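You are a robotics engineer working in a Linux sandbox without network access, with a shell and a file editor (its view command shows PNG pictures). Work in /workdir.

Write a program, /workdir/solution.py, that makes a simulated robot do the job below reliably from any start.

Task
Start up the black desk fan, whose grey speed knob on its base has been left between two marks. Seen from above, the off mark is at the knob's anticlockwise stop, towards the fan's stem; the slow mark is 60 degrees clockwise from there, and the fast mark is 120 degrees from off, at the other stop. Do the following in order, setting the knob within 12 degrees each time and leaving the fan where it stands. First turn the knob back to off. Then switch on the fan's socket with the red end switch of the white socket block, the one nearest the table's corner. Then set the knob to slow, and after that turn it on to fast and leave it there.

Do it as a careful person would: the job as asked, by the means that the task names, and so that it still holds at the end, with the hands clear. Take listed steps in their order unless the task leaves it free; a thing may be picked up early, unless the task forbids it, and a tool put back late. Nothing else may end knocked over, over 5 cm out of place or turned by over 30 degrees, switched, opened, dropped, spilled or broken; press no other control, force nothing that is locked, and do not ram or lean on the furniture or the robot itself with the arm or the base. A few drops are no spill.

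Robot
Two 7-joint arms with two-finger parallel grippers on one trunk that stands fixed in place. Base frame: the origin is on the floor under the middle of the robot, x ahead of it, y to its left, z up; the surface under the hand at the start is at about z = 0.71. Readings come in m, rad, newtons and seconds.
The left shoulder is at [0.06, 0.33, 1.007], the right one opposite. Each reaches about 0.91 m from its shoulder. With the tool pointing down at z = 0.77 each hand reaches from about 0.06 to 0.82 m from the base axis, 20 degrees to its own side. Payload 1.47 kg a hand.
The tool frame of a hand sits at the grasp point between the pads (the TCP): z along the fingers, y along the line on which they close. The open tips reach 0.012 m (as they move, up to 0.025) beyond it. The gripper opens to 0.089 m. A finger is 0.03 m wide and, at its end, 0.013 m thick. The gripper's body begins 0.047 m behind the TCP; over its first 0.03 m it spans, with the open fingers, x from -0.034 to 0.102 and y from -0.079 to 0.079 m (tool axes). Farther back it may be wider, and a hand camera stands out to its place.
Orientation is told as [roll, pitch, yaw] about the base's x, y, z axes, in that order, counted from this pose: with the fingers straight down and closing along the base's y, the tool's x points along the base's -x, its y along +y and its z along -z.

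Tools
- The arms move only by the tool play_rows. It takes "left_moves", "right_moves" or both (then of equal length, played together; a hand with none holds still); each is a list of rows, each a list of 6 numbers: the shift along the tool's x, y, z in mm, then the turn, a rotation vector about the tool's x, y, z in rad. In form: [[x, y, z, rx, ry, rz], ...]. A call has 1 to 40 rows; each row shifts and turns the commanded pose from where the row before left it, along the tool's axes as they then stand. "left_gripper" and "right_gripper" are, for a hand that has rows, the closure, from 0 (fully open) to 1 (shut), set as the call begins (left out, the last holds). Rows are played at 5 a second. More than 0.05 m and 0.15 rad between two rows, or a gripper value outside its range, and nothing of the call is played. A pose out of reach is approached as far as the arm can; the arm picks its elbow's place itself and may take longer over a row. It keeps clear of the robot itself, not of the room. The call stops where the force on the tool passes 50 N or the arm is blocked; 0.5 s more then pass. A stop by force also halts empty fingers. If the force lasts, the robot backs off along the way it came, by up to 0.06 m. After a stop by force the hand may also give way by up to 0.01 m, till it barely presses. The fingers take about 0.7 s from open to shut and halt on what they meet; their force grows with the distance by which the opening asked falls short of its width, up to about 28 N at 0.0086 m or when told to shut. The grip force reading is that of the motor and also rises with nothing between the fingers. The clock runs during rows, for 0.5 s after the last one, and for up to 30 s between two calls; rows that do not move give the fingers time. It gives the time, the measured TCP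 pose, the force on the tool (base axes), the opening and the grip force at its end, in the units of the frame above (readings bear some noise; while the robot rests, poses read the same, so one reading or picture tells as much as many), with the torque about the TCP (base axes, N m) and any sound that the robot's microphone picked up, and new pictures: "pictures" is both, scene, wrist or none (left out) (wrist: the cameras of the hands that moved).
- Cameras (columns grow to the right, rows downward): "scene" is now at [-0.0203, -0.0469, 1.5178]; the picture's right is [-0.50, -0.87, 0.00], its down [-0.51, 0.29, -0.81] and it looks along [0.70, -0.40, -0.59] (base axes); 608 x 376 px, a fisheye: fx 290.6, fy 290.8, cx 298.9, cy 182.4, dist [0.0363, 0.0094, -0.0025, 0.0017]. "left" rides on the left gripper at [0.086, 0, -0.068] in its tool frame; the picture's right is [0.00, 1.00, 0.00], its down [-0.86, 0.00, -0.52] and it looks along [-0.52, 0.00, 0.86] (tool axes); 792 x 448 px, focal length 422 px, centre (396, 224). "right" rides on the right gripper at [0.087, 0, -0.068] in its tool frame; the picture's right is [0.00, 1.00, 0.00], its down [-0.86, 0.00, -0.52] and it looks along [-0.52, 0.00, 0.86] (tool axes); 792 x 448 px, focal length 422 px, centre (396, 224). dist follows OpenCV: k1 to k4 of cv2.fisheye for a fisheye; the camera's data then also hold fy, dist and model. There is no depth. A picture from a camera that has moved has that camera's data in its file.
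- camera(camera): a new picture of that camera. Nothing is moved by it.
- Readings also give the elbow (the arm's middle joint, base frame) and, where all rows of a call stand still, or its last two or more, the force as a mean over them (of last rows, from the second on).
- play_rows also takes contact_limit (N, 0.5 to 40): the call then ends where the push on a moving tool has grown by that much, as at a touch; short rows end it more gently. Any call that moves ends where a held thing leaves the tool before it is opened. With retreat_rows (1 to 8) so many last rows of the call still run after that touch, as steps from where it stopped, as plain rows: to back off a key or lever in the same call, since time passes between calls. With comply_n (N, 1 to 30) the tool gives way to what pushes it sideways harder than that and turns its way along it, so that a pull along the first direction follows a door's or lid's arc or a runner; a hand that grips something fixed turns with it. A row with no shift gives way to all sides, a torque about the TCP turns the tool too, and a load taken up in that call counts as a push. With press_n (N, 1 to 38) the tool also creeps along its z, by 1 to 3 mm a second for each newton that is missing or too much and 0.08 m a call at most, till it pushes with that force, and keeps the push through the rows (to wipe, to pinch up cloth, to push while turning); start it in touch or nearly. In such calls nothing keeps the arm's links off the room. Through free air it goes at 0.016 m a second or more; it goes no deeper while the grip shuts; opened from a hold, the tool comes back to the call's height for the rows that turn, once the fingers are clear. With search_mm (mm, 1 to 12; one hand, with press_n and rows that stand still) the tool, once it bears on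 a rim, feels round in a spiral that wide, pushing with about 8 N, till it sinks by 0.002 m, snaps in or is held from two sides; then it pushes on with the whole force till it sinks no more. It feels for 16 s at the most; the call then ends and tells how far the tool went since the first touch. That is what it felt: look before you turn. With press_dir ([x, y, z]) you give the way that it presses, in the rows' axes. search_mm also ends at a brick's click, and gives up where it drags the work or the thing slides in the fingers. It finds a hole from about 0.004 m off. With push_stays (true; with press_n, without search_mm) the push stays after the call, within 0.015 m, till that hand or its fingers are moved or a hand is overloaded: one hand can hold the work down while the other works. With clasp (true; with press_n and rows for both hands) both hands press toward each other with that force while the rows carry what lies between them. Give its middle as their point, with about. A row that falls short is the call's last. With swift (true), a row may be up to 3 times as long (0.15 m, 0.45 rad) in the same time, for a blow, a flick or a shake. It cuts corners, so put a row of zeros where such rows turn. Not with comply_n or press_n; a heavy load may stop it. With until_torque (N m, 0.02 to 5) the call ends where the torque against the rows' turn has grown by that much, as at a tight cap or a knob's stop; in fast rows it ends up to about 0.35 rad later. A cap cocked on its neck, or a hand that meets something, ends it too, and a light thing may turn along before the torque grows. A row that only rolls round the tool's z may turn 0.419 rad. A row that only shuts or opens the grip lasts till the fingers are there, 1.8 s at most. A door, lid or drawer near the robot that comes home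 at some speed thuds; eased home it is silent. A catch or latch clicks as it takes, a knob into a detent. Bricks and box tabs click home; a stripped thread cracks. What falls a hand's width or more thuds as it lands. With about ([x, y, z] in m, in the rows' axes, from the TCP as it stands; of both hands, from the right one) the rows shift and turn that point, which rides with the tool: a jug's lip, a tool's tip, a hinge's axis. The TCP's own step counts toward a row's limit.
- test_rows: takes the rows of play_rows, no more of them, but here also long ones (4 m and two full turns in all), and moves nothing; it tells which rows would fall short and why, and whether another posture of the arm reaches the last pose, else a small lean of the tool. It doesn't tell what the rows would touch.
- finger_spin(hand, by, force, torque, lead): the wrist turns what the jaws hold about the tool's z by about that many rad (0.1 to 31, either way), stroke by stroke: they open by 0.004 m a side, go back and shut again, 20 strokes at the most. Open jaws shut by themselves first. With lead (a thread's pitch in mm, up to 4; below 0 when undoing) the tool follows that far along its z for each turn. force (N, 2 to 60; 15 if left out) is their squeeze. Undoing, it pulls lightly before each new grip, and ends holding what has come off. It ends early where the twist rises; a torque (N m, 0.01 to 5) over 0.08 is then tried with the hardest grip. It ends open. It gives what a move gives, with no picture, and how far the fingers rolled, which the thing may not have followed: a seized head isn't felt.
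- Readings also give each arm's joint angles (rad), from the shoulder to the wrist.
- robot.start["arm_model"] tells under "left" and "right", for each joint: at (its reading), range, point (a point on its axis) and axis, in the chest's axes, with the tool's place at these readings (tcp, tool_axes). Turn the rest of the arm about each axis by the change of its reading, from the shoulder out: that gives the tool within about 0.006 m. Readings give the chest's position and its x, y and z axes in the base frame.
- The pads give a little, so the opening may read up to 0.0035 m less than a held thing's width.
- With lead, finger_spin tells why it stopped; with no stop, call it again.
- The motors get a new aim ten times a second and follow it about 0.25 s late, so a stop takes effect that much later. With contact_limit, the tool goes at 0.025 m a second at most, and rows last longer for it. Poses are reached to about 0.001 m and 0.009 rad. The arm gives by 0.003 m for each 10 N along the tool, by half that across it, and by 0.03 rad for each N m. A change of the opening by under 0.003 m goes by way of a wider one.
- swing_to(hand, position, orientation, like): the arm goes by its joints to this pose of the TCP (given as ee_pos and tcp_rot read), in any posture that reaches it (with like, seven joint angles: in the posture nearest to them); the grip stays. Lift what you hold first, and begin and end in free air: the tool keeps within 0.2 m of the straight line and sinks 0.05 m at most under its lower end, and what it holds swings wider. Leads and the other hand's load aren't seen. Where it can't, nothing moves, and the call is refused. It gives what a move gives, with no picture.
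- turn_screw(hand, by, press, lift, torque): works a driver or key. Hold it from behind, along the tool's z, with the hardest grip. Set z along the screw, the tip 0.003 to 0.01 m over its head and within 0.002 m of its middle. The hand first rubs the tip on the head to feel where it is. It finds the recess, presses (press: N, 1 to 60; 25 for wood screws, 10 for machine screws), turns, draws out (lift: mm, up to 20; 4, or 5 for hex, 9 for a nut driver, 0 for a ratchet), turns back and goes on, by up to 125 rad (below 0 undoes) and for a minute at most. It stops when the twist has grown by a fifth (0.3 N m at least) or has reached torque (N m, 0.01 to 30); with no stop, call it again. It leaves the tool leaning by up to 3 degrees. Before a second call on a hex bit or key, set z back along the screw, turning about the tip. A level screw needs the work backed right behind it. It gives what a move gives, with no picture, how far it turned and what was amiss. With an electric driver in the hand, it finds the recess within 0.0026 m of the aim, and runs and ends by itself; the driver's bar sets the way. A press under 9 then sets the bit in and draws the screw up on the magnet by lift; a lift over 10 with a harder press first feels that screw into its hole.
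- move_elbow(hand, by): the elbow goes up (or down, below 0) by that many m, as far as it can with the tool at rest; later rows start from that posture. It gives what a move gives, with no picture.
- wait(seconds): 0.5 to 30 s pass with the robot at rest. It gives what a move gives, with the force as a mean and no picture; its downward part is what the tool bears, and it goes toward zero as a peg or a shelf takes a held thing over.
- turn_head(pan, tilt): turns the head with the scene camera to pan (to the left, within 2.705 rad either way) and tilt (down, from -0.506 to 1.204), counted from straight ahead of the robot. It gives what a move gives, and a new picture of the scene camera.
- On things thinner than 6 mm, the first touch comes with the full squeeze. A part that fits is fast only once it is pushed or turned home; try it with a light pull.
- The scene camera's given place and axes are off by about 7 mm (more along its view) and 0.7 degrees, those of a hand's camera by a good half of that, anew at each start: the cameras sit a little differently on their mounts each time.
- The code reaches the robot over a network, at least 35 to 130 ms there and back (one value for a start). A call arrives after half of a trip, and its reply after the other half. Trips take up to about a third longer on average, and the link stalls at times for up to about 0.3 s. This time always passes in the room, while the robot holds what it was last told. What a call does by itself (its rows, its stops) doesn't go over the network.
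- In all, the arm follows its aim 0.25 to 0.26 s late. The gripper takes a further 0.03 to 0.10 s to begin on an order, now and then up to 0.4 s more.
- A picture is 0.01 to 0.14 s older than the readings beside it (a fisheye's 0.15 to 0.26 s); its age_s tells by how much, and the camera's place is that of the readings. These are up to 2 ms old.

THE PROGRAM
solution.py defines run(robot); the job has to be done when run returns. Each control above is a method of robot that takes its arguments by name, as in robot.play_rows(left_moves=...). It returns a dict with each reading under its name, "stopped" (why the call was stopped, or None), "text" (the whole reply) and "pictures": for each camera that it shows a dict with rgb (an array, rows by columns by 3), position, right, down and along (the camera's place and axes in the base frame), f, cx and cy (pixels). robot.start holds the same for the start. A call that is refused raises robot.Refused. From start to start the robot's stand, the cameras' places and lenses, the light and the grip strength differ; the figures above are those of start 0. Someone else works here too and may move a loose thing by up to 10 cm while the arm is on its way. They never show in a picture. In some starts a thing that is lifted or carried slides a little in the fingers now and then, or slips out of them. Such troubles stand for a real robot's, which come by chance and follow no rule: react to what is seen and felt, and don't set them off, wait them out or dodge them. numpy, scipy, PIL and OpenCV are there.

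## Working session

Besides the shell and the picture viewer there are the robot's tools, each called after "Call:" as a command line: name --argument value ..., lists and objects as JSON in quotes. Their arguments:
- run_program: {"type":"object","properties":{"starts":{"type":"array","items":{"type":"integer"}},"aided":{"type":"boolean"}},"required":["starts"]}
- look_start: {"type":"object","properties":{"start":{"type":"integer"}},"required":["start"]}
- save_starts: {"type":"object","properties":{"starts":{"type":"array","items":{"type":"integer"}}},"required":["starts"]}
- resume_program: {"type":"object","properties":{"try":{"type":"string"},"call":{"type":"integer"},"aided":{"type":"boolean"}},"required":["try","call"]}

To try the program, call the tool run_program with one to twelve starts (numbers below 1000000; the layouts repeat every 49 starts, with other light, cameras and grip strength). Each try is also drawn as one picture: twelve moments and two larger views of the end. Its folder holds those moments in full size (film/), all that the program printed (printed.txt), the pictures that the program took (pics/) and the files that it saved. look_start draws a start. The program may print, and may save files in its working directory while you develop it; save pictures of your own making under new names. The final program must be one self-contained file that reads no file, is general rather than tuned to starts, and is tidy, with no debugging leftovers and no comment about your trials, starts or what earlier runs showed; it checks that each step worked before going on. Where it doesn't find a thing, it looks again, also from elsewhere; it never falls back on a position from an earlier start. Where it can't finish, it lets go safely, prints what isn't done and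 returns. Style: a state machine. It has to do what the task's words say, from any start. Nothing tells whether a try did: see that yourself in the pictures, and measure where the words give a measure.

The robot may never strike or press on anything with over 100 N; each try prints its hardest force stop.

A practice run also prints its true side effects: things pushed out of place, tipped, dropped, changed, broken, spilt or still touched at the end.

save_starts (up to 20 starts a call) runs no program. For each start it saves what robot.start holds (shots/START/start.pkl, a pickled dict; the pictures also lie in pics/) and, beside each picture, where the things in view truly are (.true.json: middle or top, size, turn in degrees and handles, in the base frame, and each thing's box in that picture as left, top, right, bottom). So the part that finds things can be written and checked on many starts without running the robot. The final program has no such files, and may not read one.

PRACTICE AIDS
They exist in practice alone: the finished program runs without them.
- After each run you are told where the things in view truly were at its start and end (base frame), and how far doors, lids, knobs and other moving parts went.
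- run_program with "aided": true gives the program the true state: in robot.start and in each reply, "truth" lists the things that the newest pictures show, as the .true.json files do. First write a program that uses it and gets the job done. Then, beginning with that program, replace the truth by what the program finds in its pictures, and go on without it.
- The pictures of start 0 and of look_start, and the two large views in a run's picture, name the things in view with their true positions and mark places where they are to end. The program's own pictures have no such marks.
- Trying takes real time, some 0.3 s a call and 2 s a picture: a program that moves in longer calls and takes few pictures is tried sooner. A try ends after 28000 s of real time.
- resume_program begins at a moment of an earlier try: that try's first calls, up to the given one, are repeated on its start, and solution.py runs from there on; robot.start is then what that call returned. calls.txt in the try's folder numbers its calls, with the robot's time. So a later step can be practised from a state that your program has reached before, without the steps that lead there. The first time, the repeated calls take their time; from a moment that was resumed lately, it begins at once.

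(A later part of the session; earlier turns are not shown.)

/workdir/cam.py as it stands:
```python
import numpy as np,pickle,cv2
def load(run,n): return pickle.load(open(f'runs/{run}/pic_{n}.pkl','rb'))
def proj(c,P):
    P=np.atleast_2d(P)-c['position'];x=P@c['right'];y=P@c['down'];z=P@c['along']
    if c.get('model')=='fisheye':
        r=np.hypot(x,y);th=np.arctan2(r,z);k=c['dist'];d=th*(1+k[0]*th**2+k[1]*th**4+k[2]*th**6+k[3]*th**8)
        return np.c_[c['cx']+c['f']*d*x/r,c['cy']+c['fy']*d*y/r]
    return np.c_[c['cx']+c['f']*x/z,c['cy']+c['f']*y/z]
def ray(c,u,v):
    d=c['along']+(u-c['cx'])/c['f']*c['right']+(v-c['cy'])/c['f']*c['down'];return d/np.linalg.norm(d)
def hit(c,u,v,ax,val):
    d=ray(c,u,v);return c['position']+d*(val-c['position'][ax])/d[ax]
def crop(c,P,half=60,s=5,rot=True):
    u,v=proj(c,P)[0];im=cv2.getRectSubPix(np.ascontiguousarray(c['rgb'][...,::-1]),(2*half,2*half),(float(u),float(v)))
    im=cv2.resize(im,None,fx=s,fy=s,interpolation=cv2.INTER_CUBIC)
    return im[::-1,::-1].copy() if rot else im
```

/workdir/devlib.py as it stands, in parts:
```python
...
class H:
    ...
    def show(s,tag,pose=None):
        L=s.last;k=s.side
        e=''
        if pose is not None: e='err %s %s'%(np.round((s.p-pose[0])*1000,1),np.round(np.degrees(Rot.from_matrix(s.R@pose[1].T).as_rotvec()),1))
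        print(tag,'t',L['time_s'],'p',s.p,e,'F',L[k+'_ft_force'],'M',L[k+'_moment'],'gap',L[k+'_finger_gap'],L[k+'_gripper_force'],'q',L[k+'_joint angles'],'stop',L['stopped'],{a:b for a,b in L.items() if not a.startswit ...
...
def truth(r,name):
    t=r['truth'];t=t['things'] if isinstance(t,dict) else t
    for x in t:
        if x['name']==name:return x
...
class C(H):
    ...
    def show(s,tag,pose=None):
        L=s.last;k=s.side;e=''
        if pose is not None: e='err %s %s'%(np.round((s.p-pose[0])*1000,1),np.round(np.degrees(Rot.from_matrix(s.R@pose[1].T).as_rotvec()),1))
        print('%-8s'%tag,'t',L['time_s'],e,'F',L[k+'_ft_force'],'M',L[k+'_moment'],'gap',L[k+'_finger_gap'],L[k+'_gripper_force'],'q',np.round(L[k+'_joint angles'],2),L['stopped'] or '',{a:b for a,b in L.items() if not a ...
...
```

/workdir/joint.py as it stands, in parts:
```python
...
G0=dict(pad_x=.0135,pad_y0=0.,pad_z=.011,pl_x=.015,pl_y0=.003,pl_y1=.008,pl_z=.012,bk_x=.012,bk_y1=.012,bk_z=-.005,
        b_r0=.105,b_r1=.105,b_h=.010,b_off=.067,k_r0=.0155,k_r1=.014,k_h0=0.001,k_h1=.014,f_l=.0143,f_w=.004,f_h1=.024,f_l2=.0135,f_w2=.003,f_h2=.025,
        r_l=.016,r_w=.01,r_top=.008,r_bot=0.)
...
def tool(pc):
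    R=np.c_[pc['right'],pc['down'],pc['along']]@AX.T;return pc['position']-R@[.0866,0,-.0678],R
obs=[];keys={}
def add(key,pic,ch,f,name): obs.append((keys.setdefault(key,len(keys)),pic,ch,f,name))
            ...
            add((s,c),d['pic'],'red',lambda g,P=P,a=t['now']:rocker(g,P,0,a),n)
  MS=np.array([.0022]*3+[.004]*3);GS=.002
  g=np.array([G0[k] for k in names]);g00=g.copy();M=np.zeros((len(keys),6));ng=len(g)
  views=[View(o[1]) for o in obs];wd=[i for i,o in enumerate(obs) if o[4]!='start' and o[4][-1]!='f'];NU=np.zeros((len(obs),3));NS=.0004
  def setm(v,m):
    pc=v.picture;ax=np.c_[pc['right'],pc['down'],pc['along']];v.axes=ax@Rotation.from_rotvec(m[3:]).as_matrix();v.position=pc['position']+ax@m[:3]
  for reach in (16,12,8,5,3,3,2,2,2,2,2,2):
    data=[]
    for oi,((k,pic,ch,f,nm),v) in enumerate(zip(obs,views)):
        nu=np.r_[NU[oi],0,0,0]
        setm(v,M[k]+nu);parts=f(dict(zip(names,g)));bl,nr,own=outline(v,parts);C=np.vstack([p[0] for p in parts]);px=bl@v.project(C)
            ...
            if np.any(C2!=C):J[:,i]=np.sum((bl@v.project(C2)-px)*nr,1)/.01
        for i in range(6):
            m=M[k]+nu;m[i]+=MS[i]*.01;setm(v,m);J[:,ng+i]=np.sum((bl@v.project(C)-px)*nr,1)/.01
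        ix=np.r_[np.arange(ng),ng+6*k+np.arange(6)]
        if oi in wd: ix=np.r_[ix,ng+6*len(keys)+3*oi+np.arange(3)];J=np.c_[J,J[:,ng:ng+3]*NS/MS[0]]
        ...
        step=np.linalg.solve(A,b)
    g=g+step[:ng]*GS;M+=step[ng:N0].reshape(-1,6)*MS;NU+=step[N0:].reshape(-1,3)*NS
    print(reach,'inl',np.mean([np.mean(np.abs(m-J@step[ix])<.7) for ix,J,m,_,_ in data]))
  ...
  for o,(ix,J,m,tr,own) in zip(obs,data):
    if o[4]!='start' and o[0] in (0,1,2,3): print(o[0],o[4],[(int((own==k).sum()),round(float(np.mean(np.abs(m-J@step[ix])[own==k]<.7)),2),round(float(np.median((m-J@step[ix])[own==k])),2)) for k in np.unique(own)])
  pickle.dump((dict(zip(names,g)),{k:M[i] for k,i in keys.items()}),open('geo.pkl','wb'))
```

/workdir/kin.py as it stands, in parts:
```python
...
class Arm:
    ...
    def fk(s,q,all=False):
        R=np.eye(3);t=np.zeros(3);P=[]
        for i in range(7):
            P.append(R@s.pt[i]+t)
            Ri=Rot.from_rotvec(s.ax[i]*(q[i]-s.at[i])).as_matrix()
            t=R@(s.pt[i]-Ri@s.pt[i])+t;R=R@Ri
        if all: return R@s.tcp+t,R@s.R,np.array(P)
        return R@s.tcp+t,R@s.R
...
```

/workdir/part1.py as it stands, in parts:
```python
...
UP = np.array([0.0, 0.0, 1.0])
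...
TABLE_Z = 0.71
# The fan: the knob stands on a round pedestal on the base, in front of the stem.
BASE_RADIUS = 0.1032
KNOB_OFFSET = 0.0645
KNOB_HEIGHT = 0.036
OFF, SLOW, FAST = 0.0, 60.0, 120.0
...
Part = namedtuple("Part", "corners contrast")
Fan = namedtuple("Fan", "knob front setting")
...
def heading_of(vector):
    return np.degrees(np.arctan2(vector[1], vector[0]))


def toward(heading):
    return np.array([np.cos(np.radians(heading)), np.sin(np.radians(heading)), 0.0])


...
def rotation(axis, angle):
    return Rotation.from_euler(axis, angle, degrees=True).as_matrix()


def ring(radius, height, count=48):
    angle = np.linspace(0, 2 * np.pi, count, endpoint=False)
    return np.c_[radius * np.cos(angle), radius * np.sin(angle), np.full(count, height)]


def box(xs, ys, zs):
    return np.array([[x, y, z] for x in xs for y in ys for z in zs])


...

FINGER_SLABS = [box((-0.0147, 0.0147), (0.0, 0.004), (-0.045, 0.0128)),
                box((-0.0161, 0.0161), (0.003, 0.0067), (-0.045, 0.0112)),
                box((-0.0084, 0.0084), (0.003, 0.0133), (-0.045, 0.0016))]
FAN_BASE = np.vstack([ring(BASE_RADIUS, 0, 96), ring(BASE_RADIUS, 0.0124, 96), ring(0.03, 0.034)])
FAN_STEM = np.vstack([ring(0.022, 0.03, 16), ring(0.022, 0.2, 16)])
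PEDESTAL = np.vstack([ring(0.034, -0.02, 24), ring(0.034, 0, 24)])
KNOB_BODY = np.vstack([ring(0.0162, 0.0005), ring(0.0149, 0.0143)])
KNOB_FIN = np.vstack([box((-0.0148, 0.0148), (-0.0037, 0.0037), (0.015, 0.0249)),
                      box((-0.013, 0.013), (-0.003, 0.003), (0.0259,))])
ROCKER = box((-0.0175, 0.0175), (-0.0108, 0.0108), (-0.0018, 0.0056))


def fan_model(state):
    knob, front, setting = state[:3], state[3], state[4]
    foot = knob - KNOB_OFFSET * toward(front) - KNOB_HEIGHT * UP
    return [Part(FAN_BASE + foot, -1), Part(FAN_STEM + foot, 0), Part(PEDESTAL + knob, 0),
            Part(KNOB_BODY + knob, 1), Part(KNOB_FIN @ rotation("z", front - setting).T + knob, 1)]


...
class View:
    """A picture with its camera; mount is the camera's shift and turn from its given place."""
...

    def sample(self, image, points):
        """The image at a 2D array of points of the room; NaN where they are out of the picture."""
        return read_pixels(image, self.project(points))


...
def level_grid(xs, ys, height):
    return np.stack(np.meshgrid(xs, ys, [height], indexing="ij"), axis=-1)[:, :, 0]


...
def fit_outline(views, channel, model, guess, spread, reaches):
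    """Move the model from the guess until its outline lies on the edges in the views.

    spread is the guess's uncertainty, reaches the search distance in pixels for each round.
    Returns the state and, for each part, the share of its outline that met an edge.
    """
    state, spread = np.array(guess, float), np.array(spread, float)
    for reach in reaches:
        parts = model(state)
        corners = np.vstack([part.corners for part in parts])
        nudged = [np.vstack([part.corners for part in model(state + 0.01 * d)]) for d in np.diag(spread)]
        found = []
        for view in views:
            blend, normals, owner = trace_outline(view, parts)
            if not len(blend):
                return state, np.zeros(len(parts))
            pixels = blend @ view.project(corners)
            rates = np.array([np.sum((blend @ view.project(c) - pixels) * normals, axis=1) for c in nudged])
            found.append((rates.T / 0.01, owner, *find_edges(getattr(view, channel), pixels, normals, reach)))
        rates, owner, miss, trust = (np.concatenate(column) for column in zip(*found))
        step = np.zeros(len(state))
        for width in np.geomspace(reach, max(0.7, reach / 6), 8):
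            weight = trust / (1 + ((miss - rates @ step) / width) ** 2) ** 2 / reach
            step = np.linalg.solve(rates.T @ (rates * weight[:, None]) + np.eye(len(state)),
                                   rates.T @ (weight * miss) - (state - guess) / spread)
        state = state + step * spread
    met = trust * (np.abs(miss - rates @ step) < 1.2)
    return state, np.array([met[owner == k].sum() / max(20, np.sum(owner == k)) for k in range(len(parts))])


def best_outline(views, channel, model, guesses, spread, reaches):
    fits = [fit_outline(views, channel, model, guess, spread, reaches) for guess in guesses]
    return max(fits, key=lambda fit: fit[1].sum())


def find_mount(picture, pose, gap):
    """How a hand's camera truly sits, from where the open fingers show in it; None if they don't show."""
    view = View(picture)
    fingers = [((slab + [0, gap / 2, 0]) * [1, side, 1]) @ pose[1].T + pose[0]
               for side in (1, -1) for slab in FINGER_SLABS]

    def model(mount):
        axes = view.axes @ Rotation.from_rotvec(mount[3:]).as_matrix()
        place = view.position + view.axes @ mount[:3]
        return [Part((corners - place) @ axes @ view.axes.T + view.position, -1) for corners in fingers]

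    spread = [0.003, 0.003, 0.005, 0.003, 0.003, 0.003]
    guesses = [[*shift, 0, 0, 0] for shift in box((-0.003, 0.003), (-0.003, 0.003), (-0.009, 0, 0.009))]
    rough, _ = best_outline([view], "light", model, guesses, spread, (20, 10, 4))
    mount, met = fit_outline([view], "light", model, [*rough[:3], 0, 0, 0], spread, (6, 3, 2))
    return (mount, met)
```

```bash
cd /workdir && python3 - <<'E'
s=open('joint.py').read()
s=s.replace("MS=np.array([.0022]*3+[.004]*3)","MS=np.array([.0025,.0025,.005]+[.004]*3+[FS])").replace("obs=[];keys={}","FS=float(sys.argv[1]) if len(sys.argv)>1 and __name__=='__main__' else 1e-5\nobs=[];keys={}")
s=s.replace("g=np.array([G0[k] for k in names]);g00=g.copy();M=np.zeros((len(keys),6))","g00=np.array([G0[k] for k in names]);gg=pickle.load(open('geo.pkl','rb'))[0];g=np.array([gg[k] for k in names]);m0=pickle.load(open('m0.pkl','rb'));M=np.array([np.r_[m0[k],0] for k in keys])")
s=s.replace("Rotation.from_rotvec(m[3:]).as_matrix();","Rotation.from_rotvec(m[3:6]).as_matrix();pc['f']=422.5*(1+m[6]);")
s=s.replace("np.r_[NU[oi],0,0,0]","np.r_[NU[oi],0,0,0,0]").replace("ng+6","ng+7").replace("range(6):","range(7):").replace("np.arange(6)","np.arange(7)").replace("reshape(-1,6)","reshape(-1,7)")
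s=s.replace("(16,12,8,5,3,3,2,2,2,2,2,2)","(8,5,3,3,2,2,2,2)").replace("open('geo.pkl','wb')","open('geo%s.pkl'%sys.argv[1],'wb')").replace("and o[0] in (0,1,2,3)","and o[0] in (3,)")
open('joint.py','w').write(s)
E
(OMP_NUM_THREADS=1 python3 joint.py 0.01 > j1.txt & OMP_NUM_THREADS=1 python3 joint.py 0.00001 > j2.txt; wait); tail -n +8 j1.txt;  tail -n +8 j2.txt
```

```text
2 inl 0.8198757354445
{'pad_x': 0.0147, 'pad_y0': 0.0001, 'pad_z': 0.0121, 'pl_x': 0.0161, 'pl_y0': 0.003, 'pl_y1': 0.0069, 'pl_z': 0.0107, 'bk_x': 0.0084, 'bk_y1': 0.0136, 'bk_z': 0.001, 'b_r0': 0.1043, 'b_r1': 0.1042, 'b_h': 0.0122, 'b_off': 0.065, 'k_r0': 0.0163, 'k_r1': 0.015, 'k_h0': 0.0005, 'k_h1': 0.0143, 'f_l': 0.0149, 'f_w': 0.0037, 'f_h1': 0.0251, 'f_l2': 0.0131, 'f_w2': 0.0031, 'f_h2': 0.0261, 'r_l': 0.0175, 'r_w': 0.0107, 'r_top': 0.0059, 'r_bot': -0.001}
[-0.     -0.0005  0.0009  0.0004  0.0002 -0.     -0.0007] [0.0024 0.0024 0.0045 0.0011 0.0021 0.0031 0.0034]
nu [0.0002 0.0002 0.0001]
(0, 'left') [ 1.3699 -2.4067 -4.6336 -0.3683  1.916   4.4735 -9.7222]
(0, 'right') [-2.8084  2.6228  1.4291 -4.9535 -9.0834 -2.8727  1.7498]
(1, 'left') [ 1.5832  2.9261  5.1423 -1.1758  2.3541 -2.6881 -9.1044]
(1, 'right') [ 4.4305  1.0069  6.249   3.2056 -6.2099 -3.9315  2.2702]
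(2, 'left') [-1.9918  0.6709 -1.9973  1.365   7.6893 -1.6517 -6.1755]
(2, 'right') [ 0.1315  4.5702  7.6478 -0.4835 -1.1332 -2.4513  2.5291]
(8, 'left') [-0.1806 -2.4977  3.8271  3.3487  6.8018  3.741  -8.3621]
(8, 'right') [-4.7657 -1.1548  7.4181  1.8972  0.8849 -5.3404 -1.2628]
(16, 'left') [  0.6159  -1.2955  -2.8856  -1.1066  -0.8653  -1.3816 -10.3143]
(16, 'right') [ 0.6786 -1.4822 -2.3157  3.8927  1.3663 -5.8775  2.1911]
(27, 'left') [  2.1374  -0.7544   0.2663   0.4061   5.1587   5.0382 -10.0266]
(27, 'right') [ 2.7148 -2.0551 -1.0275 -0.5405 -3.4574  4.8121  1.2366]
3 frf [(52, 0.31, 0.38), (26, 1.0, 0.03), (32, 1.0, -0.09), (54, 0.83, -0.24), (27, 0.96, -0.12)]
3 s0af [(52, 0.87, 0.25), (26, 0.96, 0.1), (32, 1.0, -0.03), (54, 0.89, -0.11), (27, 1.0, -0.14)]
3 s0a [(109, 0.9, 0.27)]
3 s0b [(112, 0.96, 0.01)]
3 s1a [(101, 0.84, 0.06)]
3 s1b [(116, 0.88, 0.06)]bash:  2507 Killed                     OMP_NUM_THREADS=1 python3 joint.py 0.00001 > j2.txt
```

```bash
cd /workdir && free -m | head -2; python3 joint.py 0.00001 > j2.txt; tail -n +8 j2.txt | head -16
```

```text
               total        used        free      shared  buff/cache   available
Mem:            3987         335        3686          13         178        3651
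2 inl 0.8144666900289478
{'pad_x': 0.0147, 'pad_y0': 0.0001, 'pad_z': 0.0124, 'pl_x': 0.0159, 'pl_y0': 0.003, 'pl_y1': 0.0069, 'pl_z': 0.011, 'bk_x': 0.0082, 'bk_y1': 0.0136, 'bk_z': 0.0014, 'b_r0': 0.1034, 'b_r1': 0.1034, 'b_h': 0.0125, 'b_off': 0.0645, 'k_r0': 0.0162, 'k_r1': 0.0149, 'k_h0': 0.0006, 'k_h1': 0.0144, 'f_l': 0.0148, 'f_w': 0.0037, 'f_h1': 0.0251, 'f_l2': 0.013, 'f_w2': 0.0029, 'f_h2': 0.0261, 'r_l': 0.0175, 'r_w': 0.0107, 'r_top': 0.0058, 'r_bot': -0.0012}
[-0.     -0.0006  0.0011  0.0003  0.0002 -0.     -0.    ] [0.0024 0.0024 0.0047 0.0012 0.0021 0.0031 0.    ]
nu [0.0002 0.0002 0.0002]
(0, 'left') [ 1.3641 -2.6606 -5.2474 -2.4463  1.979   4.4953 -0.    ]
(0, 'right') [-2.7929  2.4974  1.9613 -5.225  -9.1443 -2.6932  0.    ]
(1, 'left') [ 1.562   2.7698  4.6197 -2.7467  2.4488 -2.8952 -0.    ]
(1, 'right') [ 4.3935  0.8911  6.8164  2.9829 -6.0293 -4.276   0.    ]
(2, 'left') [-1.9711  0.4441 -2.1878 -0.1485  7.7339 -1.205   0.    ]
(2, 'right') [ 0.1245  4.4389  8.2354 -0.829  -1.0723 -2.4702  0.    ]
(8, 'left') [-0.1921 -2.7119  3.3926  1.4895  6.8557  3.6239 -0.    ]
(8, 'right') [-4.7763 -1.226   7.6155  1.953   1.0224 -5.2663 -0.    ]
(16, 'left') [ 0.6436 -1.5372 -3.5647 -3.1879 -0.9752 -1.2868 -0.0001]
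(16, 'right') [ 0.6589 -1.6036 -1.7423  3.686   1.5142 -5.9137  0.    ]
(27, 'left') [ 2.1585 -0.9972 -0.3553 -1.7078  5.0191  5.1536 -0.0001]
(27, 'right') [ 2.6979 -2.1376 -0.5765 -0.5172 -3.4132  4.6285  0.    ]
```

```bash
cd /workdir && python3 - <<'E'
s=open('part1.py').read()
s=s.replace('''FINGER_SLABS = [box((-0.0147, 0.0147), (0.0, 0.004), (-0.045, 0.0128)),
                box((-0.0161, 0.0161), (0.003, 0.0067), (-0.045, 0.0112)),
                box((-0.0084, 0.0084), (0.003, 0.0133), (-0.045, 0.0016))]''','''FINGER_SLABS = [box((-0.0147, 0.0147), (0.0, 0.004), (-0.045, 0.0122)),
                box((-0.0159, 0.0159), (0.003, 0.0069), (-0.045, 0.0108)),
                box((-0.0082, 0.0082), (0.003, 0.0136), (-0.045, 0.0012))]''')
s=s.replace("BASE_RADIUS = 0.1032","BASE_RADIUS = 0.1034").replace("(0.015, 0.0249)","(0.015, 0.0251)").replace("(0.0259,)","(0.0261,)").replace("(-0.0108, 0.0108), (-0.0018, 0.0056)","(-0.0107, 0.0107), (-0.0012, 0.0058)")
s=s.replace("max(20, np.sum(owner == k))","max(10, np.sum(owner == k))")
s=s.replace("    return (mount, met)\n","    return mount, met.mean()\n").replace("from where the open fingers show in it; None if they don't show.","from where its open fingers show, and how well they matched.")
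s+='''

# ---------------------------------------------------------------- finding the fan

def fan_guesses(view):
    """Dark discs of the size of the fan's base, each with the likeliest place of a light knob on it."""
    cell = 0.005
    grid = level_grid(np.arange(0.1, 1.3, cell), np.arange(-0.9, 0.9, cell), TABLE_Z + 0.008)
    dark = np.nan_to_num(np.clip((0.42 - view.sample(view.rgb.max(axis=2), grid)) / 0.1, -1, 1))
    radius = np.hypot(*np.mgrid[-27:28, -27:28]) * cell
    inside, outside = radius < BASE_RADIUS - 0.005, np.abs(radius - BASE_RADIUS - 0.017) < 0.012
    score = cv2.filter2D(dark, -1, inside / inside.sum() - outside / outside.sum())
    peaks = np.argwhere((score == maximum_filter(score, 21)) & (score > 0.5))
    fronts = np.arange(0, 360, 4.0)
    for row, column in sorted(peaks, key=lambda peak: -score[tuple(peak)])[:4]:
        foot = np.array([*grid[row, column, :2], TABLE_Z])
        knobs = np.array([foot + KNOB_OFFSET * toward(front) + KNOB_HEIGHT * UP for front in fronts])
        on_knob = view.sample(view.light, knobs[:, None] + ring(0.008, 0.012, 12)).mean(axis=1)
        round_knob = np.median(view.sample(view.light, knobs[:, None] + ring(0.026, 0, 24)), axis=1)
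        best = np.argmax(np.nan_to_num(on_knob - 2 * round_knob, nan=-9))
        yield Fan(knobs[best], fronts[best], SLOW)


def fit_fan(view, guess, spread, reaches, settings):
    """The fan that fits the view near the guess, or None if its base and knob don't both show there."""
    guesses = [[*guess.knob, guess.front, setting] for setting in settings]
    state, met = best_outline([view], "light", fan_model, guesses, spread, reaches)
    return Fan(state[:3], state[3], (state[4] + 30) % 180 - 30), met


def find_fan(view):
    for guess in fan_guesses(view):
        fan, met = fit_fan(view, guess, [0.01, 0.01, 0.003, 10, 30], (6, 4, 3, 2, 2), (0, 45, 90, 135))
        yield guess, fan, met
'''
open('part1.py','w').write(s)
E
cat > t3.py <<'E'
from part1 import *
import pickle,time,sys
from devlib import truth
from cam import load
np.set_printoptions(precision=2,suppress=True,linewidth=200)
for s in (0,1,2,8,16,27):
    d=load(f'010_start{s}','fl');from joint import tool
    m,q=find_mount(d['pic'],tool(d['pic']),.089);print(s,m*1000,q)
    for n in 's far v0 v1 v2 v3 v4'.split():
        d=load(f'010_start{s}',n);t=truth(d,'desk fan speed dial');K=np.array(t['pivot']);K[1]=np.floor(K[1]*20)/20+.0055
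        v=View(d['pic']) if n=='s' else View(d['pic'],m);t0=time.time();o=''
        for i,(g,f,met) in enumerate(find_fan(v)):
            o+=' | %s %.0f -> %s %.1f %.1f %s'%((g.knob-K)*1000,g.front,(f.knob-K)*1000,f.front,f.setting-t['now'],met[[0,3,4]]) if i==0 else ' | %s'%met[[0,3,4]]
        print(' ',n,o,'%.1fs'%(time.time()-t0))
E
python3 t3.py
```

```text
0 [ 1.3344 -2.2886 -5.4366  0.2298  1.2018  2.7756] 0.8214933126387902
  s  | [  6.7421 -11.3533   0.    ] 84 -> [ 5.1064 -6.7174  0.5755] 87.2 -6.4 [0.918  0.925  0.4262] | [0.5644 0.2321 0.263 ] | [0.1721 0.     0.1538] | [0.0448 0.1616 0.5   ] 1.1s
  far  | [-15.604    7.0841   0.    ] 104 -> [-12.762   -2.1318  -0.4786] 101.7 113.5 [0.8162 0.1172 0.5898] | [0.1047 0.1169 0.    ] | [0.1322 0.2034 0.6358] | [0.2544 0.7488 0.7484] 1.3s
  v0  | [-11.2003   3.0201   0.    ] 100 -> [-1.3203 -0.6272 -0.6407] 89.7 -0.5 [0.7215 0.8705 0.9885] | [0.0439 0.493  0.    ] | [0.0506 0.2146 0.4482] | [0.1211 0.2818 0.5865] 1.1s
  v1  | [-15.604    7.0841   0.    ] 104 -> [-10.7155  -1.2056  -1.1876] 99.5 144.0 [0.7731 0.0514 0.3885] | [0.1154 0.0276 0.    ] | [0.0648 0.1349 0.5501] | [0.1481 0.2904 0.4632] 1.2s
  v2  | [-15.604    7.0841   0.    ] 104 -> [-13.4122  -2.2408  -0.3485] 101.9 119.7 [0.7778 0.0746 0.5273] | [0.1133 0.     0.    ] | [0.054  0.2231 0.4252] | [0.1102 0.3949 0.5152] 1.1s
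  v3  | [ 62.0014 -42.7214   0.    ] 16 -> [ 61.1548 -45.1746  -0.2454] 18.0 -59.8 [0.7731 0.0155 0.    ] | [0.1368 0.0117 0.    ] | [0.1043 0.4811 0.    ] | [0.0568 0.2107 0.455 ] 1.1s
  v4  | [-6.7421  3.6467  0.    ] 96 -> [-0.5916  0.277  -0.2314] 89.9 -0.3 [0.75   0.8914 1.    ] | [0.1228 0.0039 0.    ] | [0.0371 0.1806 0.5761] | [0.0362 0.0205 0.0662] 1.3s
1 [ 1.9349  3.0769  4.5268 -0.1029  0.0369 -1.1719] 0.9256923144553609
  s  | [ 61.9501 -90.7809   0.    ] 332 -> [ 61.1139 -90.1292  -1.3593] 323.4 65.1 [0.9516 0.3551 0.5556] | [0.2475 0.2677 0.    ] | [0.1538 0.2694 0.8742] | [0.1719 0.1794 0.7143] 1.4s
  far  | [-16.2003   8.0201   0.    ] 100 -> [-13.086   -2.2126  -0.8917] 100.6 -57.7 [0.8106 0.1478 0.661 ] | [0.1321 0.5    0.6666] | [0.1341 0.1954 0.6197] | [0.1147 0.     0.375 ] 1.3s
  v0  | [-6.7421  3.6467  0.    ] 96 -> [ 0.0764 -0.3662 -0.3171] 89.7 0.2 [0.7917 1.     1.    ] | [0.1105 0.7802 0.    ] | [0.1087 0.4613 0.689 ] | [0.037 0.    0.   ] 1.3s
  v1  | [ 62.0014 -42.7214   0.    ] 16 -> [ 61.2873 -46.69    -0.3259] 16.7 -0.3 [0.7335 0.0111 0.    ] | [0.1465 0.7166 0.    ] | [0.1333 0.62   0.4252] | [0.0574 0.     0.    ] 1.4s
  v2  | [-11.2003   3.0201   0.    ] 100 -> [-0.2985 -0.3164 -0.9983] 89.8 0.8 [0.7867 0.9669 1.    ] | [0.1386 0.7365 0.    ] | [0.118  0.2459 0.3679] | [0.0414 0.     0.    ] 1.4s
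  v3  | [-6.7421  3.6467  0.    ] 96 -> [-0.1829 -0.5067 -0.4441] 89.7 -0.1 [0.7977 0.9258 1.    ] | [0.14   0.8261 0.    ] | [0.1345 0.5471 0.4032] | [0.0333 0.2118 0.    ] 1.1s
  v4  | [-11.2003   3.0201   0.    ] 100 -> [-0.3707 -0.4493 -0.7824] 89.7 -0.9 [0.7776 0.9685 1.    ] | [0.1492 0.7907 0.    ] | [0.1153 0.3231 0.177 ] | [0.0773 0.2577 0.    ] 1.3s
2 [-1.1189  0.6774 -2.5057  0.3364  0.755  -0.3443] 0.9419297748367342
  s  | [ 12.251  -16.0393   0.    ] 88 -> [ 14.1602 -10.0267   2.2036] 86.5 -15.0 [0.9597 0.8961 0.7143] | [0.083  0.     0.2424] | [0.4327 0.7226 0.    ] | [0.0955 0.     0.15  ] 1.4s
  far  | [-11.7421   8.6467   0.    ] 96 -> [-1.4723 -1.8322 -0.2145] 90.0 -1.5 [0.7575 0.9386 1.    ] | [0.1825 0.0719 0.    ] | [0.1522 0.2914 0.7123] | [0.0769 0.2623 0.5955] 1.3s
  v0  | [-11.2003   3.0201   0.    ] 100 -> [-0.4401 -0.9633  0.6458] 90.0 0.1 [0.7374 0.985  1.    ] | [0.1493 0.8514 0.    ] | [0.1403 0.5375 0.5377] | [0.1017 0.2935 0.    ] 1.3s
  v1  | [ 62.0014 -42.7214   0.    ] 16 -> [ 58.2293 -42.3789   0.7911] 20.7 134.4 [0.7844 0.0213 0.    ] | [0.1778 0.8043 0.    ] | [0.1968 0.2903 0.1903] | [0.0965 0.     0.    ] 1.3s
  v2  | [ 62.0014 -42.7214   0.    ] 16 -> [ 59.764  -47.1707   0.8557] 15.9 -29.3 [0.8067 0.0165 0.    ] | [0.1361 0.8068 0.    ] | [0.1327 0.529  0.6267] | [0.0903 0.     0.    ] 1.3s
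  v3  | [-11.2003   3.0201   0.    ] 100 -> [-1.1048 -1.4899 -0.0464] 89.8 0.6 [0.7078 0.9273 1.    ] | [0.1679 0.766  0.    ] | [0.1766 0.2867 0.7551] | [0.0535 0.1543 0.2427] 1.4s
  v4  | [-11.2003   3.0201   0.    ] 100 -> [-1.5015 -0.8774 -0.0423] 90.0 0.6 [0.7264 0.9526 1.    ] | [0.1472 0.8438 0.    ] | [0.1412 0.3704 0.757 ] | [0.1199 0.0426 0.    ] 1.0s
8 [ 0.3603 -2.6965  3.1982  0.1805  0.9854  2.4444] 0.9027777777777778
  s  | [ 58.9237 -96.7345   0.    ] 336 -> [ 57.9829 -99.0841  -1.114 ] 328.9 78.0 [0.9919 0.4261 0.4199] | [0.1628 0.     0.    ] | [0.1801 0.7154 0.    ] | [0.0282 0.     1.    ] 1.1s
  far  | [-15.604    2.0841   0.    ] 104 -> [-14.4158  -4.3749   1.0599] 101.8 112.9 [0.8431 0.1211 0.6478] | [0.0997 0.048  0.    ] | [0.0427 0.218  0.4407] | [0.0484 0.0937 0.1003] 1.1s
  v0  | [ 63.0905 -47.0897   0.    ] 12 -> [ 62.5224 -53.561    1.3913] 11.0 105.0 [0.8248 0.0301 0.    ] | [0.1577 0.3757 0.5   ] | [0.1337 0.2223 0.711 ] | [0.1235 0.1903 0.    ] 1.3s
  v1  | [ 62.0014 -42.7214   0.    ] 16 -> [ 60.6659 -47.3469   0.8218] 15.9 134.7 [0.8312 0.0171 0.    ] | [0.1441 0.3199 0.    ] | [0.1428 0.2117 0.7664] | [0.094  0.2817 0.    ] 1.3s
  v2  | [-11.2003   3.0201   0.    ] 100 -> [-0.4609 -1.5071  0.158 ] 90.0 -0.6 [0.7059 0.9777 1.    ] | [0.161  0.2979 0.    ] | [0.1459 0.2143 0.7097] | [0.0987 0.4231 0.    ] 1.1s
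  v3  | [-6.7421  3.6467  0.    ] 96 -> [-0.6452 -1.3106 -0.0549] 90.1 -0.6 [0.6985 0.962  1.    ] | [0.1356 0.3047 0.    ] | [0.128  0.3645 0.375 ] | [0.0938 0.1725 0.1488] 1.1s
  v4  | [-6.7421  3.6467  0.    ] 96 -> [-0.555  -1.4891 -0.3666] 89.9 -1.6 [0.7418 0.9668 1.    ] | [0.1548 0.3283 0.    ] | [0.1338 0.6808 0.3836] | [0.114 0.233 0.   ] 1.2s
16 [ 0.5598 -1.1421 -3.8514 -0.3334 -0.8765 -1.961 ] 0.9109817294871579
  s  | [12.251   3.9607  0.    ] 88 -> [13.4335  7.2555 -0.0837] 88.6 -10.2 [0.9597 0.9873 0.8696] | [0.2295 0.2308 0.7803] | [0.1721 0.358  0.0054] | [0.1194 0.2934 0.9265] 1.3s
  far  | [-15.604    7.0841   0.    ] 104 -> [ 0.1915 -0.0475 -1.4285] 90.1 -1.1 [0.829 1.    1.   ] | [0.0953 0.     0.    ] | [0.1096 0.4582 0.9166] | [0.1091 0.2256 0.0753] 1.3s
  v0  | [-6.7421  3.6467  0.    ] 96 -> [ 0.2127  0.3512 -0.2803] 90.0 -0.1 [0.812 1.    1.   ] | [0.0888 0.5308 0.    ] | [0.191  0.0003 0.2973] | [0.1124 0.2505 0.3185] 1.4s
  v1  | [-6.7421  3.6467  0.    ] 96 -> [ 0.3948  0.1209 -0.6527] 89.7 0.2 [0.7988 1.     0.9474] | [0.1972 0.0315 0.1409] | [0.1763 0.3467 0.    ] | [0.1131 0.3638 0.5136] 1.2s
  v2  | [-6.7421  3.6467  0.    ] 96 -> [-0.1638  0.4383 -0.4158] 90.1 -0.2 [0.7844 1.     1.    ] | [0.0624 0.8205 0.    ] | [0.114  0.025  0.0723] | [0.128  0.2902 0.4896] 1.2s
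  v3  | [-6.7421  3.6467  0.    ] 96 -> [-1.3022 -0.8295 -1.0877] 89.9 -0.5 [0.7928 1.     1.    ] | [0.0899 0.7931 0.    ] | [0.1294 0.2966 0.5133] | [0.0512 0.0729 0.6826] 1.3s
  v4  | [-6.7421  3.6467  0.    ] 96 -> [-0.1465  0.1189 -0.6063] 90.1 -2.1 [0.8122 1.     1.    ] | [0.0635 0.8462 0.    ] | [0.1576 0.0644 0.    ] | [0.1418 0.4069 0.4084] 1.3s
27 [ 2.4395 -0.7092 -0.4662  0.1651  1.9403  4.1567] 0.8810786050075334
  s  | [ 3.2579 -6.3533  0.    ] 96 -> [10.4006 -2.5754  0.7239] 89.2 11.3 [0.9917 1.     0.6105] | [0.1869 0.     0.15  ] | [0.3095 0.5503 0.    ] | [0.1045 0.0993 0.9396] 1.2s
  far  | [-15.604    7.0841   0.    ] 104 -> [-0.8193 -0.2952 -0.7394] 90.2 33.8 [0.8188 1.     0.6634] | [0.1151 0.4384 0.8592] | [0.1028 0.     0.    ] | [0.1455 0.1845 0.1408] 1.1s
  v0  | [-6.7421  3.6467  0.    ] 96 -> [-0.4578 -0.2092 -0.3607] 89.8 -0.8 [0.787 1.    1.   ] | [0.1491 0.4058 0.    ] | [0.1943 0.3313 0.245 ] | [0.1075 0.0082 0.    ] 1.3s
  v1  | [-11.2003   3.0201   0.    ] 100 -> [-0.4117 -0.7286 -0.2131] 89.9 0.4 [0.8146 1.     0.9474] | [0.1418 0.3776 0.    ] | [0.1662 0.3192 0.57  ] | [0.0815 0.     0.    ] 1.4s
  v2  | [-6.7421  3.6467  0.    ] 96 -> [-0.7704 -0.3492 -0.4563] 89.9 -0.7 [0.8016 1.     1.    ] | [0.1721 0.3089 0.    ] | [0.1626 0.3917 0.4853] | [0.05   0.4444 0.2   ] 1.3s
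  v3  | [-11.2003   3.0201   0.    ] 100 -> [-0.4929 -1.0524 -0.6539] 89.9 0.2 [0.8002 1.     1.    ] | [0.1767 0.3229 0.    ] | [0.1318 0.3933 0.5254] | [0.1241 0.3934 1.    ] 1.4s
  v4  | [-6.7421  3.6467  0.    ] 96 -> [-0.7328 -0.7513 -0.8016] 90.0 -1.2 [0.78   0.9922 1.    ] | [0.1596 0.3605 0.    ] | [0.1296 0.2707 0.4416] | [0.0693 0.3904 0.9   ] 1.3s
```

```bash
cd /workdir && python3 - <<'E'
s=open('part1.py').read()
s=s.replace('''def fan_model(state):
    knob, front, setting = state[:3], state[3], state[4]
    foot = knob - KNOB_OFFSET * toward(front) - KNOB_HEIGHT * UP
    return [Part(FAN_BASE + foot, -1), Part(FAN_STEM + foot, 0), Part(PEDESTAL + knob, 0),
            Part(KNOB_BODY + knob, 1), Part(KNOB_FIN @ rotation("z", front - setting).T + knob, 1)]
''','''def base_model(foot):
    return [Part(FAN_BASE + foot, -1), Part(FAN_STEM + foot, 0)]


def fan_model(state):
    knob, front, setting = state[:3], state[3], state[4]
    fin = KNOB_FIN @ rotation("z", front - setting).T
    return base_model(knob - knob_offset(front)) + [
        Part(PEDESTAL + knob, 0), Part(KNOB_BODY + knob, 1), Part(fin + knob, 1)]
''').replace('''def base_model(''','''def knob_offset(front):
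    return KNOB_OFFSET * toward(front) + KNOB_HEIGHT * UP


def base_model(''')
s=s[:s.index('def fan_guesses')]+'''def find_bases(view):
    """Where dark discs of the size of the fan's base stand on the table."""
    cell = 0.005
    grid = level_grid(np.arange(0.1, 1.3, cell), np.arange(-0.9, 0.9, cell), TABLE_Z + 0.008)
    dark = np.nan_to_num(np.clip((0.42 - view.sample(view.rgb.max(axis=2), grid)) / 0.1, -1, 1))
    radius = np.hypot(*np.mgrid[-27:28, -27:28]) * cell
    inside, outside = radius < BASE_RADIUS - 0.005, np.abs(radius - BASE_RADIUS - 0.017) < 0.012
    score = cv2.filter2D(dark, -1, inside / inside.sum() - outside / outside.sum())
    peaks = np.argwhere((score == maximum_filter(score, 21)) & (score > 0.5))
    for row, column in sorted(peaks, key=lambda peak: -score[tuple(peak)])[:5]:
        guess = [*grid[row, column, :2], TABLE_Z]
        reach = max(4, view.pixels_across(0.02, guess))
        foot, met = fit_outline([view], "light", base_model, guess, [0.01, 0.01, 0.004], (reach, reach / 2, 2, 2))
        if met[0] > 0.45:
            yield foot


def likely_fronts(view, foot):
    """The headings from the base's middle at which something light stands on something dark."""
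    fronts = np.arange(0, 360, 2.0)
    knobs = np.array([foot + knob_offset(front) for front in fronts])
    rim = ring(0.026, 0, 36)
    rim = rim[rim @ toward(heading_of(view.position - foot)) > -0.008]
    on_knob = np.minimum(view.sample(view.light, knobs[:, None] + ring(0.01, 0.01, 12)), 0.5).mean(axis=1)
    round_knob = np.percentile(view.sample(view.light, knobs[:, None] + rim), 80, axis=1)
    score = np.nan_to_num(on_knob - round_knob, nan=-1)
    peaks = np.flatnonzero((score == maximum_filter(score, 11, mode="wrap")) & (score > 0))
    return fronts[peaks[np.argsort(-score[peaks])][:3]]


def fit_fan(view, guesses, spread, reaches):
    """The fan that fits the view best, or None if its base and its knob don't both show."""
    state, met = best_outline([view], "light", fan_model, guesses, spread, reaches)
    return Fan(state[:3], state[3], (state[4] + 30) % 180 - 30), met


def find_fan(view):
    guesses = [[*(foot + knob_offset(front)), front, setting] for foot in find_bases(view)
               for front in likely_fronts(view, foot) for setting in range(0, 180, 30)]
    print('   ',[(round(g[3])) for g in guesses[::6]],end='')
    return fit_fan(view, guesses, [0.003, 0.003, 0.003, 8, 30], (5, 3, 2, 2)) if guesses else None
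'''
s=s.replace('''    def sample(self''','''    def pixels_across(self, length, point):
        return length * self.lens["f"] / np.linalg.norm(point - self.position)

    def sample(self''')
open('part1.py','w').write(s)
s=open('t3.py').read()
s=s[:s.index("        for i,(g,f,met)")]+"""        f,met=find_fan(v)
        print(' ',n,np.round((f.knob-K)*1000,1),'%.1f %.1f'%(f.front,f.setting-t['now']),met[[0,3,4]].round(2),'%.1fs'%(time.time()-t0))
"""
open('t3.py','w').write(s)
E
python3 t3.py
```

```text
0 [ 1.3344 -2.2886 -5.4366  0.2298  1.2018  2.7756] 0.8214933126387902
    [98, 84, 328, 312, 134, 214]  s [-2.  -7.1  5.5] 89.4 -28.8 [0.95 0.89 0.65] 1.9s
    [104, 270]  far [-18.2  -5.   -2. ] 107.9 99.0 [0.83 0.13 0.51] 0.9s
    [102, 270, 80]  v0 [-14.5  -3.5  -1. ] 102.0 114.0 [0.73 0.08 0.67] 1.2s
    [102, 280, 268]  v1 [-11.7  -1.5  -1.3] 100.5 -18.2 [0.77 0.08 0.37] 1.2s
    [104, 280, 80]  v2 [-13.6  -2.3  -0.3] 102.0 118.7 [0.76 0.08 0.51] 1.4s
    [102, 280, 80]  v3 [-13.7  -2.8  -0.9] 102.2 84.6 [0.75 0.08 0.34] 1.4s
    [102, 280, 268]  v4 [-13.6  -2.2  -0.7] 102.1 -112.5 [0.77 0.07 0.34] 1.3s
1 [ 1.9349  3.0769  4.5268 -0.1029  0.0369 -1.1719] 0.9256923144553609
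    [98, 18, 324]  s [ 6.  13.1  1. ] 91.1 -19.4 [0.95 1.   1.  ] 1.2s
    [102, 282]  far [-12.7  -2.7  -1.4] 100.5 -58.0 [0.8  0.15 0.66] 0.6s
    [96, 80, 278]  v0 [-0.  -0.3 -0.2] 89.8 0.4 [0.8 1.  1. ] 1.2s
    [96, 80, 288]  v1 [-0.1 -0.4 -0.5] 89.7 0.3 [0.78 0.94 0.95] 1.2s
    [96, 80, 288]  v2 [-0.4 -0.2 -0.9] 89.8 0.7 [0.79 0.97 1.  ] 1.1s
    [96, 80, 278]  v3 [-0.3 -0.4 -0.3] 89.8 0.2 [0.82 0.93 1.  ] 1.2s
    [96, 80, 278]  v4 [-0.6 -0.3 -0.6] 89.7 -0.9 [0.79 0.96 1.  ] 1.3s
2 [-1.1189  0.6774 -2.5057  0.3364  0.755  -0.3443] 0.9419297748367342
    [92, 22, 328]  s [ 9.  -9.9  6.3] 88.0 -3.0 [0.96 0.89 0.87] 1.4s
    [106, 272]  far [-21.6  -5.3   0.3] 107.5 96.7 [0.81 0.22 0.56] 0.9s
    [106, 80, 280]  v0 [-21.6  -4.3   1.4] 108.3 108.8 [0.79 0.19 0.3 ] 1.3s
    [94, 80, 270]  v1 [-1.5 -0.5  0.2] 89.7 -0.4 [0.8  0.97 0.95] 1.3s
    [102, 80, 280]  v2 [-15.4  -2.    0.6] 101.7 115.5 [0.8  0.05 0.68] 1.3s
    [104, 280, 80]  v3 [ 2.9 -1.9  0.7] 85.4 18.3 [0.74 0.22 0.28] 1.3s
    [94, 280, 80]  v4 [-1.8 -0.6  0.2] 89.9 0.2 [0.78 0.95 1.  ] 1.2s
8 [ 0.3603 -2.6965  3.1982  0.1805  0.9854  2.4444] 0.9027777777777778
    [100, 326, 26]  s [-9.3 -2.1 -2.9] 102.2 108.1 [0.99 0.68 1.  ] 1.3s
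    [106, 272]  far [-20.2  -6.    0.7] 107.4 97.9 [0.85 0.11 0.51] 0.9s
    [102, 278, 80]  v0 [-13.9  -3.2   1.1] 101.7 114.7 [0.82 0.06 0.66] 1.3s
    [102, 278, 80]  v1 [   3.7 -129.9    0.2] 274.4 82.9 [0.88 0.22 0.19] 1.2s
    [102, 272, 80]  v2 [-14.5  -3.1   1.1] 101.7 113.0 [0.83 0.07 0.66] 1.2s
    [102, 278, 80]  v3 [ 4.1 -2.4  0.4] 85.2 16.2 [0.78 0.21 0.3 ] 1.2s
    [102, 280, 80]  v4 [14.6 -3.8  0.1] 75.9 -17.0 [0.84 0.23 0.18] 1.3s
16 [ 0.5598 -1.1421 -3.8514 -0.3334 -0.8765 -1.961 ] 0.9109817294871579
    [98, 20, 326]  s [7.4 7.5 3.7] 91.0 -16.6 [0.96 0.88 0.89] 1.3s
    [96, 82, 270]  far [ 0.   0.1 -1.3] 90.1 -1.9 [0.84 1.   1.  ] 1.2s
    [96, 82, 278]  v0 [-0.   0.6 -0.1] 90.0 -0.2 [0.78 1.   0.99] 1.3s
    [96, 270, 216]  v1 [ 0.2  0.3 -0.5] 89.8 0.1 [0.78 1.   0.95] 1.3s
    [96, 82, 268]  v2 [-0.4  0.6 -0.2] 90.1 0.0 [0.78 1.   1.  ] 1.3s
    [96, 82, 278]  v3 [-1.4 -0.7 -1. ] 90.0 -0.4 [0.79 1.   1.  ] 1.1s
    [96, 82, 272]  v4 [-0.3  0.2 -0.5] 90.2 -2.1 [0.81 1.   1.  ] 1.3s
27 [ 2.4395 -0.7092 -0.4662  0.1651  1.9403  4.1567] 0.8810786050075334
    [100, 328, 26]  s [ 3.3 -2.4  4.7] 92.0 -46.8 [0.99 0.95 0.88] 1.2s
    [96, 82, 270]  far [-1.1 -0.  -0.5] 90.2 -1.6 [0.83 1.   1.  ] 1.0s
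    [96, 82, 288]  v0 [-0.6 -0.1 -0.2] 89.8 -0.5 [0.76 1.   1.  ] 1.1s
    [96, 288, 260]  v1 [-0.7 -0.5  0. ] 89.9 0.3 [0.78 1.   0.95] 1.0s
    [96, 82, 278]  v2 [-0.9 -0.2 -0.3] 90.0 -0.5 [0.79 1.   1.  ] 1.0s
    [96, 288, 260]  v3 [-0.7 -0.9 -0.5] 90.0 0.4 [0.79 1.   1.  ] 1.2s
    [96, 288]  v4 [-0.9 -0.6 -0.7] 90.1 -1.3 [0.79 1.   1.  ] 0.8s
```

```bash
cd /workdir && python3 - <<'E'
s=open('part1.py').read()
a=s.index("    rim = ring(0.026, 0, 36)");b=s.index("    peaks = np.flatnonzero")
s=s[:a]+'''    spokes = np.array([toward(heading_of(view.position - foot) + turn) for turn in range(-110, 111, 10)])
    on_knob = view.sample(view.light, knobs[:, None] + 0.011 * spokes + 0.005 * UP)
    beside_knob = view.sample(view.light, knobs[:, None] + 0.021 * spokes)
    score = np.nan_to_num(np.percentile(on_knob - beside_knob, 20, axis=1), nan=-1)
'''+s[b:]
s=s.replace("The headings from the base's middle at which something light stands on something dark.","The headings from the base's middle at which a light round thing stands on the dark base.")
open('part1.py','w').write(s)
E
python3 t3.py
```

```text
0 [ 1.3344 -2.2886 -5.4366  0.2298  1.2018  2.7756] 0.8214933126387902
    [84, 258, 12, 50, 320, 138]  s [ 6.4 -6.9 -0.5] 86.7 -45.1 [0.92 0.92 0.52] 2.5s
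    [92, 12, 276]  far [ 1.1 -0.5 -1.5] 90.0 -2.3 [0.82 0.93 0.94] 1.1s
    [94, 278, 6]  v0 [-1.3 -0.6 -0.6] 89.8 -0.3 [0.72 0.87 1.  ] 1.2s
    [92, 278, 358]  v1 [ 0.3  0.3 -1.3] 89.8 0.1 [0.81 0.92 0.89] 1.1s
    [94, 278, 2]  v2 [-0.1  0.  -0.4] 90.0 -0.7 [0.81 0.88 0.97] 1.2s
    [94, 278, 2]  v3 [-0.4 -0.3 -0.6] 90.1 -0.7 [0.78 0.88 1.  ] 1.1s
    [94, 278, 6]  v4 [-0.7  0.4 -0.1] 90.0 -0.4 [0.74 0.89 1.  ] 1.3s
1 [ 1.9349  3.0769  4.5268 -0.1029  0.0369 -1.1719] 0.9256923144553609
    [86, 16, 258]  s [14.1 12.8 -4. ] 87.8 -12.0 [0.96 1.   0.85] 1.3s
    [90, 280, 14]  far [-0.3 -0.9 -1.7] 89.7 -1.0 [0.84 0.98 1.  ] 1.3s
    [92, 278, 2]  v0 [ 0.1 -0.4 -0.3] 89.7 0.2 [0.79 1.   1.  ] 0.9s
    [92, 278, 6]  v1 [ 0.  -0.6 -0.7] 89.6 0.2 [0.77 0.94 0.93] 1.0s
    [92, 278, 6]  v2 [-0.3 -0.3 -1. ] 89.8 0.7 [0.8  0.97 1.  ] 0.8s
    [92, 278, 4]  v3 [-0.2 -0.5 -0.4] 89.7 -0.1 [0.81 0.93 1.  ] 1.0s
    [92, 276, 8]  v4 [-0.4 -0.5 -0.8] 89.7 -0.9 [0.78 0.97 1.  ] 0.9s
2 [-1.1189  0.6774 -2.5057  0.3364  0.755  -0.3443] 0.9419297748367342
    [84, 20, 264]  s [14.1 -9.9  3.1] 85.8 -13.4 [0.96 0.92 0.67] 0.8s
    [92, 282, 16]  far [-1.8 -1.6  0. ] 89.9 -2.7 [0.79 0.94 1.  ] 0.9s
    [92, 278, 298]  v0 [-0.7 -0.8  0.9] 89.9 -0.1 [0.77 0.98 1.  ] 0.8s
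    [92, 278, 6]  v1 [-1.4 -0.6  0.1] 89.7 -0.1 [0.79 0.97 0.95] 0.9s
    [94, 278, 352]  v2 [-1.4 -0.3 -0. ] 89.8 -0.2 [0.76 0.97 0.99] 1.2s
    [94, 278, 8]  v3 [-1.4 -1.2  0.3] 89.8 0.3 [0.76 0.93 1.  ] 1.0s
    [92, 278, 6]  v4 [-1.6 -0.8  0. ] 89.9 0.3 [0.72 0.95 1.  ] 0.8s
8 [ 0.3603 -2.6965  3.1982  0.1805  0.9854  2.4444] 0.9027777777777778
    [84, 334, 14]  s [ 7.7 -0.3 -3.4] 87.7 24.9 [0.99 0.83 0.23] 0.9s
    [90, 278, 16]  far [-0.4 -2.5  0.3] 90.0 -1.6 [0.82 0.95 1.  ] 0.8s
    [92, 278, 8]  v0 [-0.4 -0.9  0.7] 89.8 -0.6 [0.73 0.95 1.  ] 0.8s
    [92, 278, 8]  v1 [-1.  -0.1  0.3] 89.6 -0.5 [0.75 0.99 0.84] 0.8s
    [92, 278, 12]  v2 [-0.8 -1.2  0.5] 89.9 -0.7 [0.71 0.97 1.  ] 0.8s
    [92, 278, 10]  v3 [-0.7 -1.3 -0. ] 90.1 -0.5 [0.72 0.96 1.  ] 0.8s
    [92, 278, 10]  v4 [-0.7 -1.4 -0.3] 89.9 -1.6 [0.73 0.97 1.  ] 0.9s
16 [ 0.5598 -1.1421 -3.8514 -0.3334 -0.8765 -1.961 ] 0.9109817294871579
    [86, 16, 326]  s [15.3  7.2 -0.8] 87.5 -7.5 [0.96 1.   0.79] 0.9s
    [90, 282, 16]  far [ 0.9 -0.8 -2. ] 89.9 -1.9 [0.81 1.   1.  ] 0.9s
    [92, 278, 4]  v0 [ 0.2  0.3 -0.3] 90.0 0.1 [0.81 1.   1.  ] 0.9s
    [92, 278, 4]  v1 [ 0.4  0.1 -0.7] 89.7 0.1 [0.79 1.   0.95] 0.8s
    [92, 278, 4]  v2 [-0.1  0.4 -0.4] 90.1 -0.5 [0.78 1.   1.  ] 1.0s
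    [92, 4, 278]  v3 [-1.2 -0.9 -1.2] 89.9 -0.5 [0.79 1.   1.  ] 0.8s
    [92, 278, 14]  v4 [-0.1  0.1 -0.6] 90.1 -2.0 [0.8 1.  1. ] 0.8s
27 [ 2.4395 -0.7092 -0.4662  0.1651  1.9403  4.1567] 0.8810786050075334
    [88, 260, 332]  s [11.5 -2.6  0. ] 88.7 -44.0 [0.99 1.   0.73] 0.9s
    [92, 274, 16]  far [-0.6 -0.5 -0.9] 90.2 -1.4 [0.81 1.   1.  ] 0.9s
    [92, 278, 6]  v0 [-0.5 -0.2 -0.4] 89.8 -0.7 [0.79 1.   1.  ] 0.8s
    [92, 278, 354]  v1 [-0.5 -0.7 -0.2] 89.8 0.3 [0.81 1.   0.95] 1.2s
    [92, 278, 12]  v2 [-0.7 -0.4 -0.5] 90.0 -0.5 [0.79 1.   1.  ] 1.2s
    [92, 278, 14]  v3 [-0.5 -1.  -0.6] 89.9 0.3 [0.8 1.  1. ] 1.3s
    [92, 10, 278]  v4 [-0.7 -0.8 -0.8] 90.0 -1.3 [0.77 0.99 1.  ] 1.0s
```

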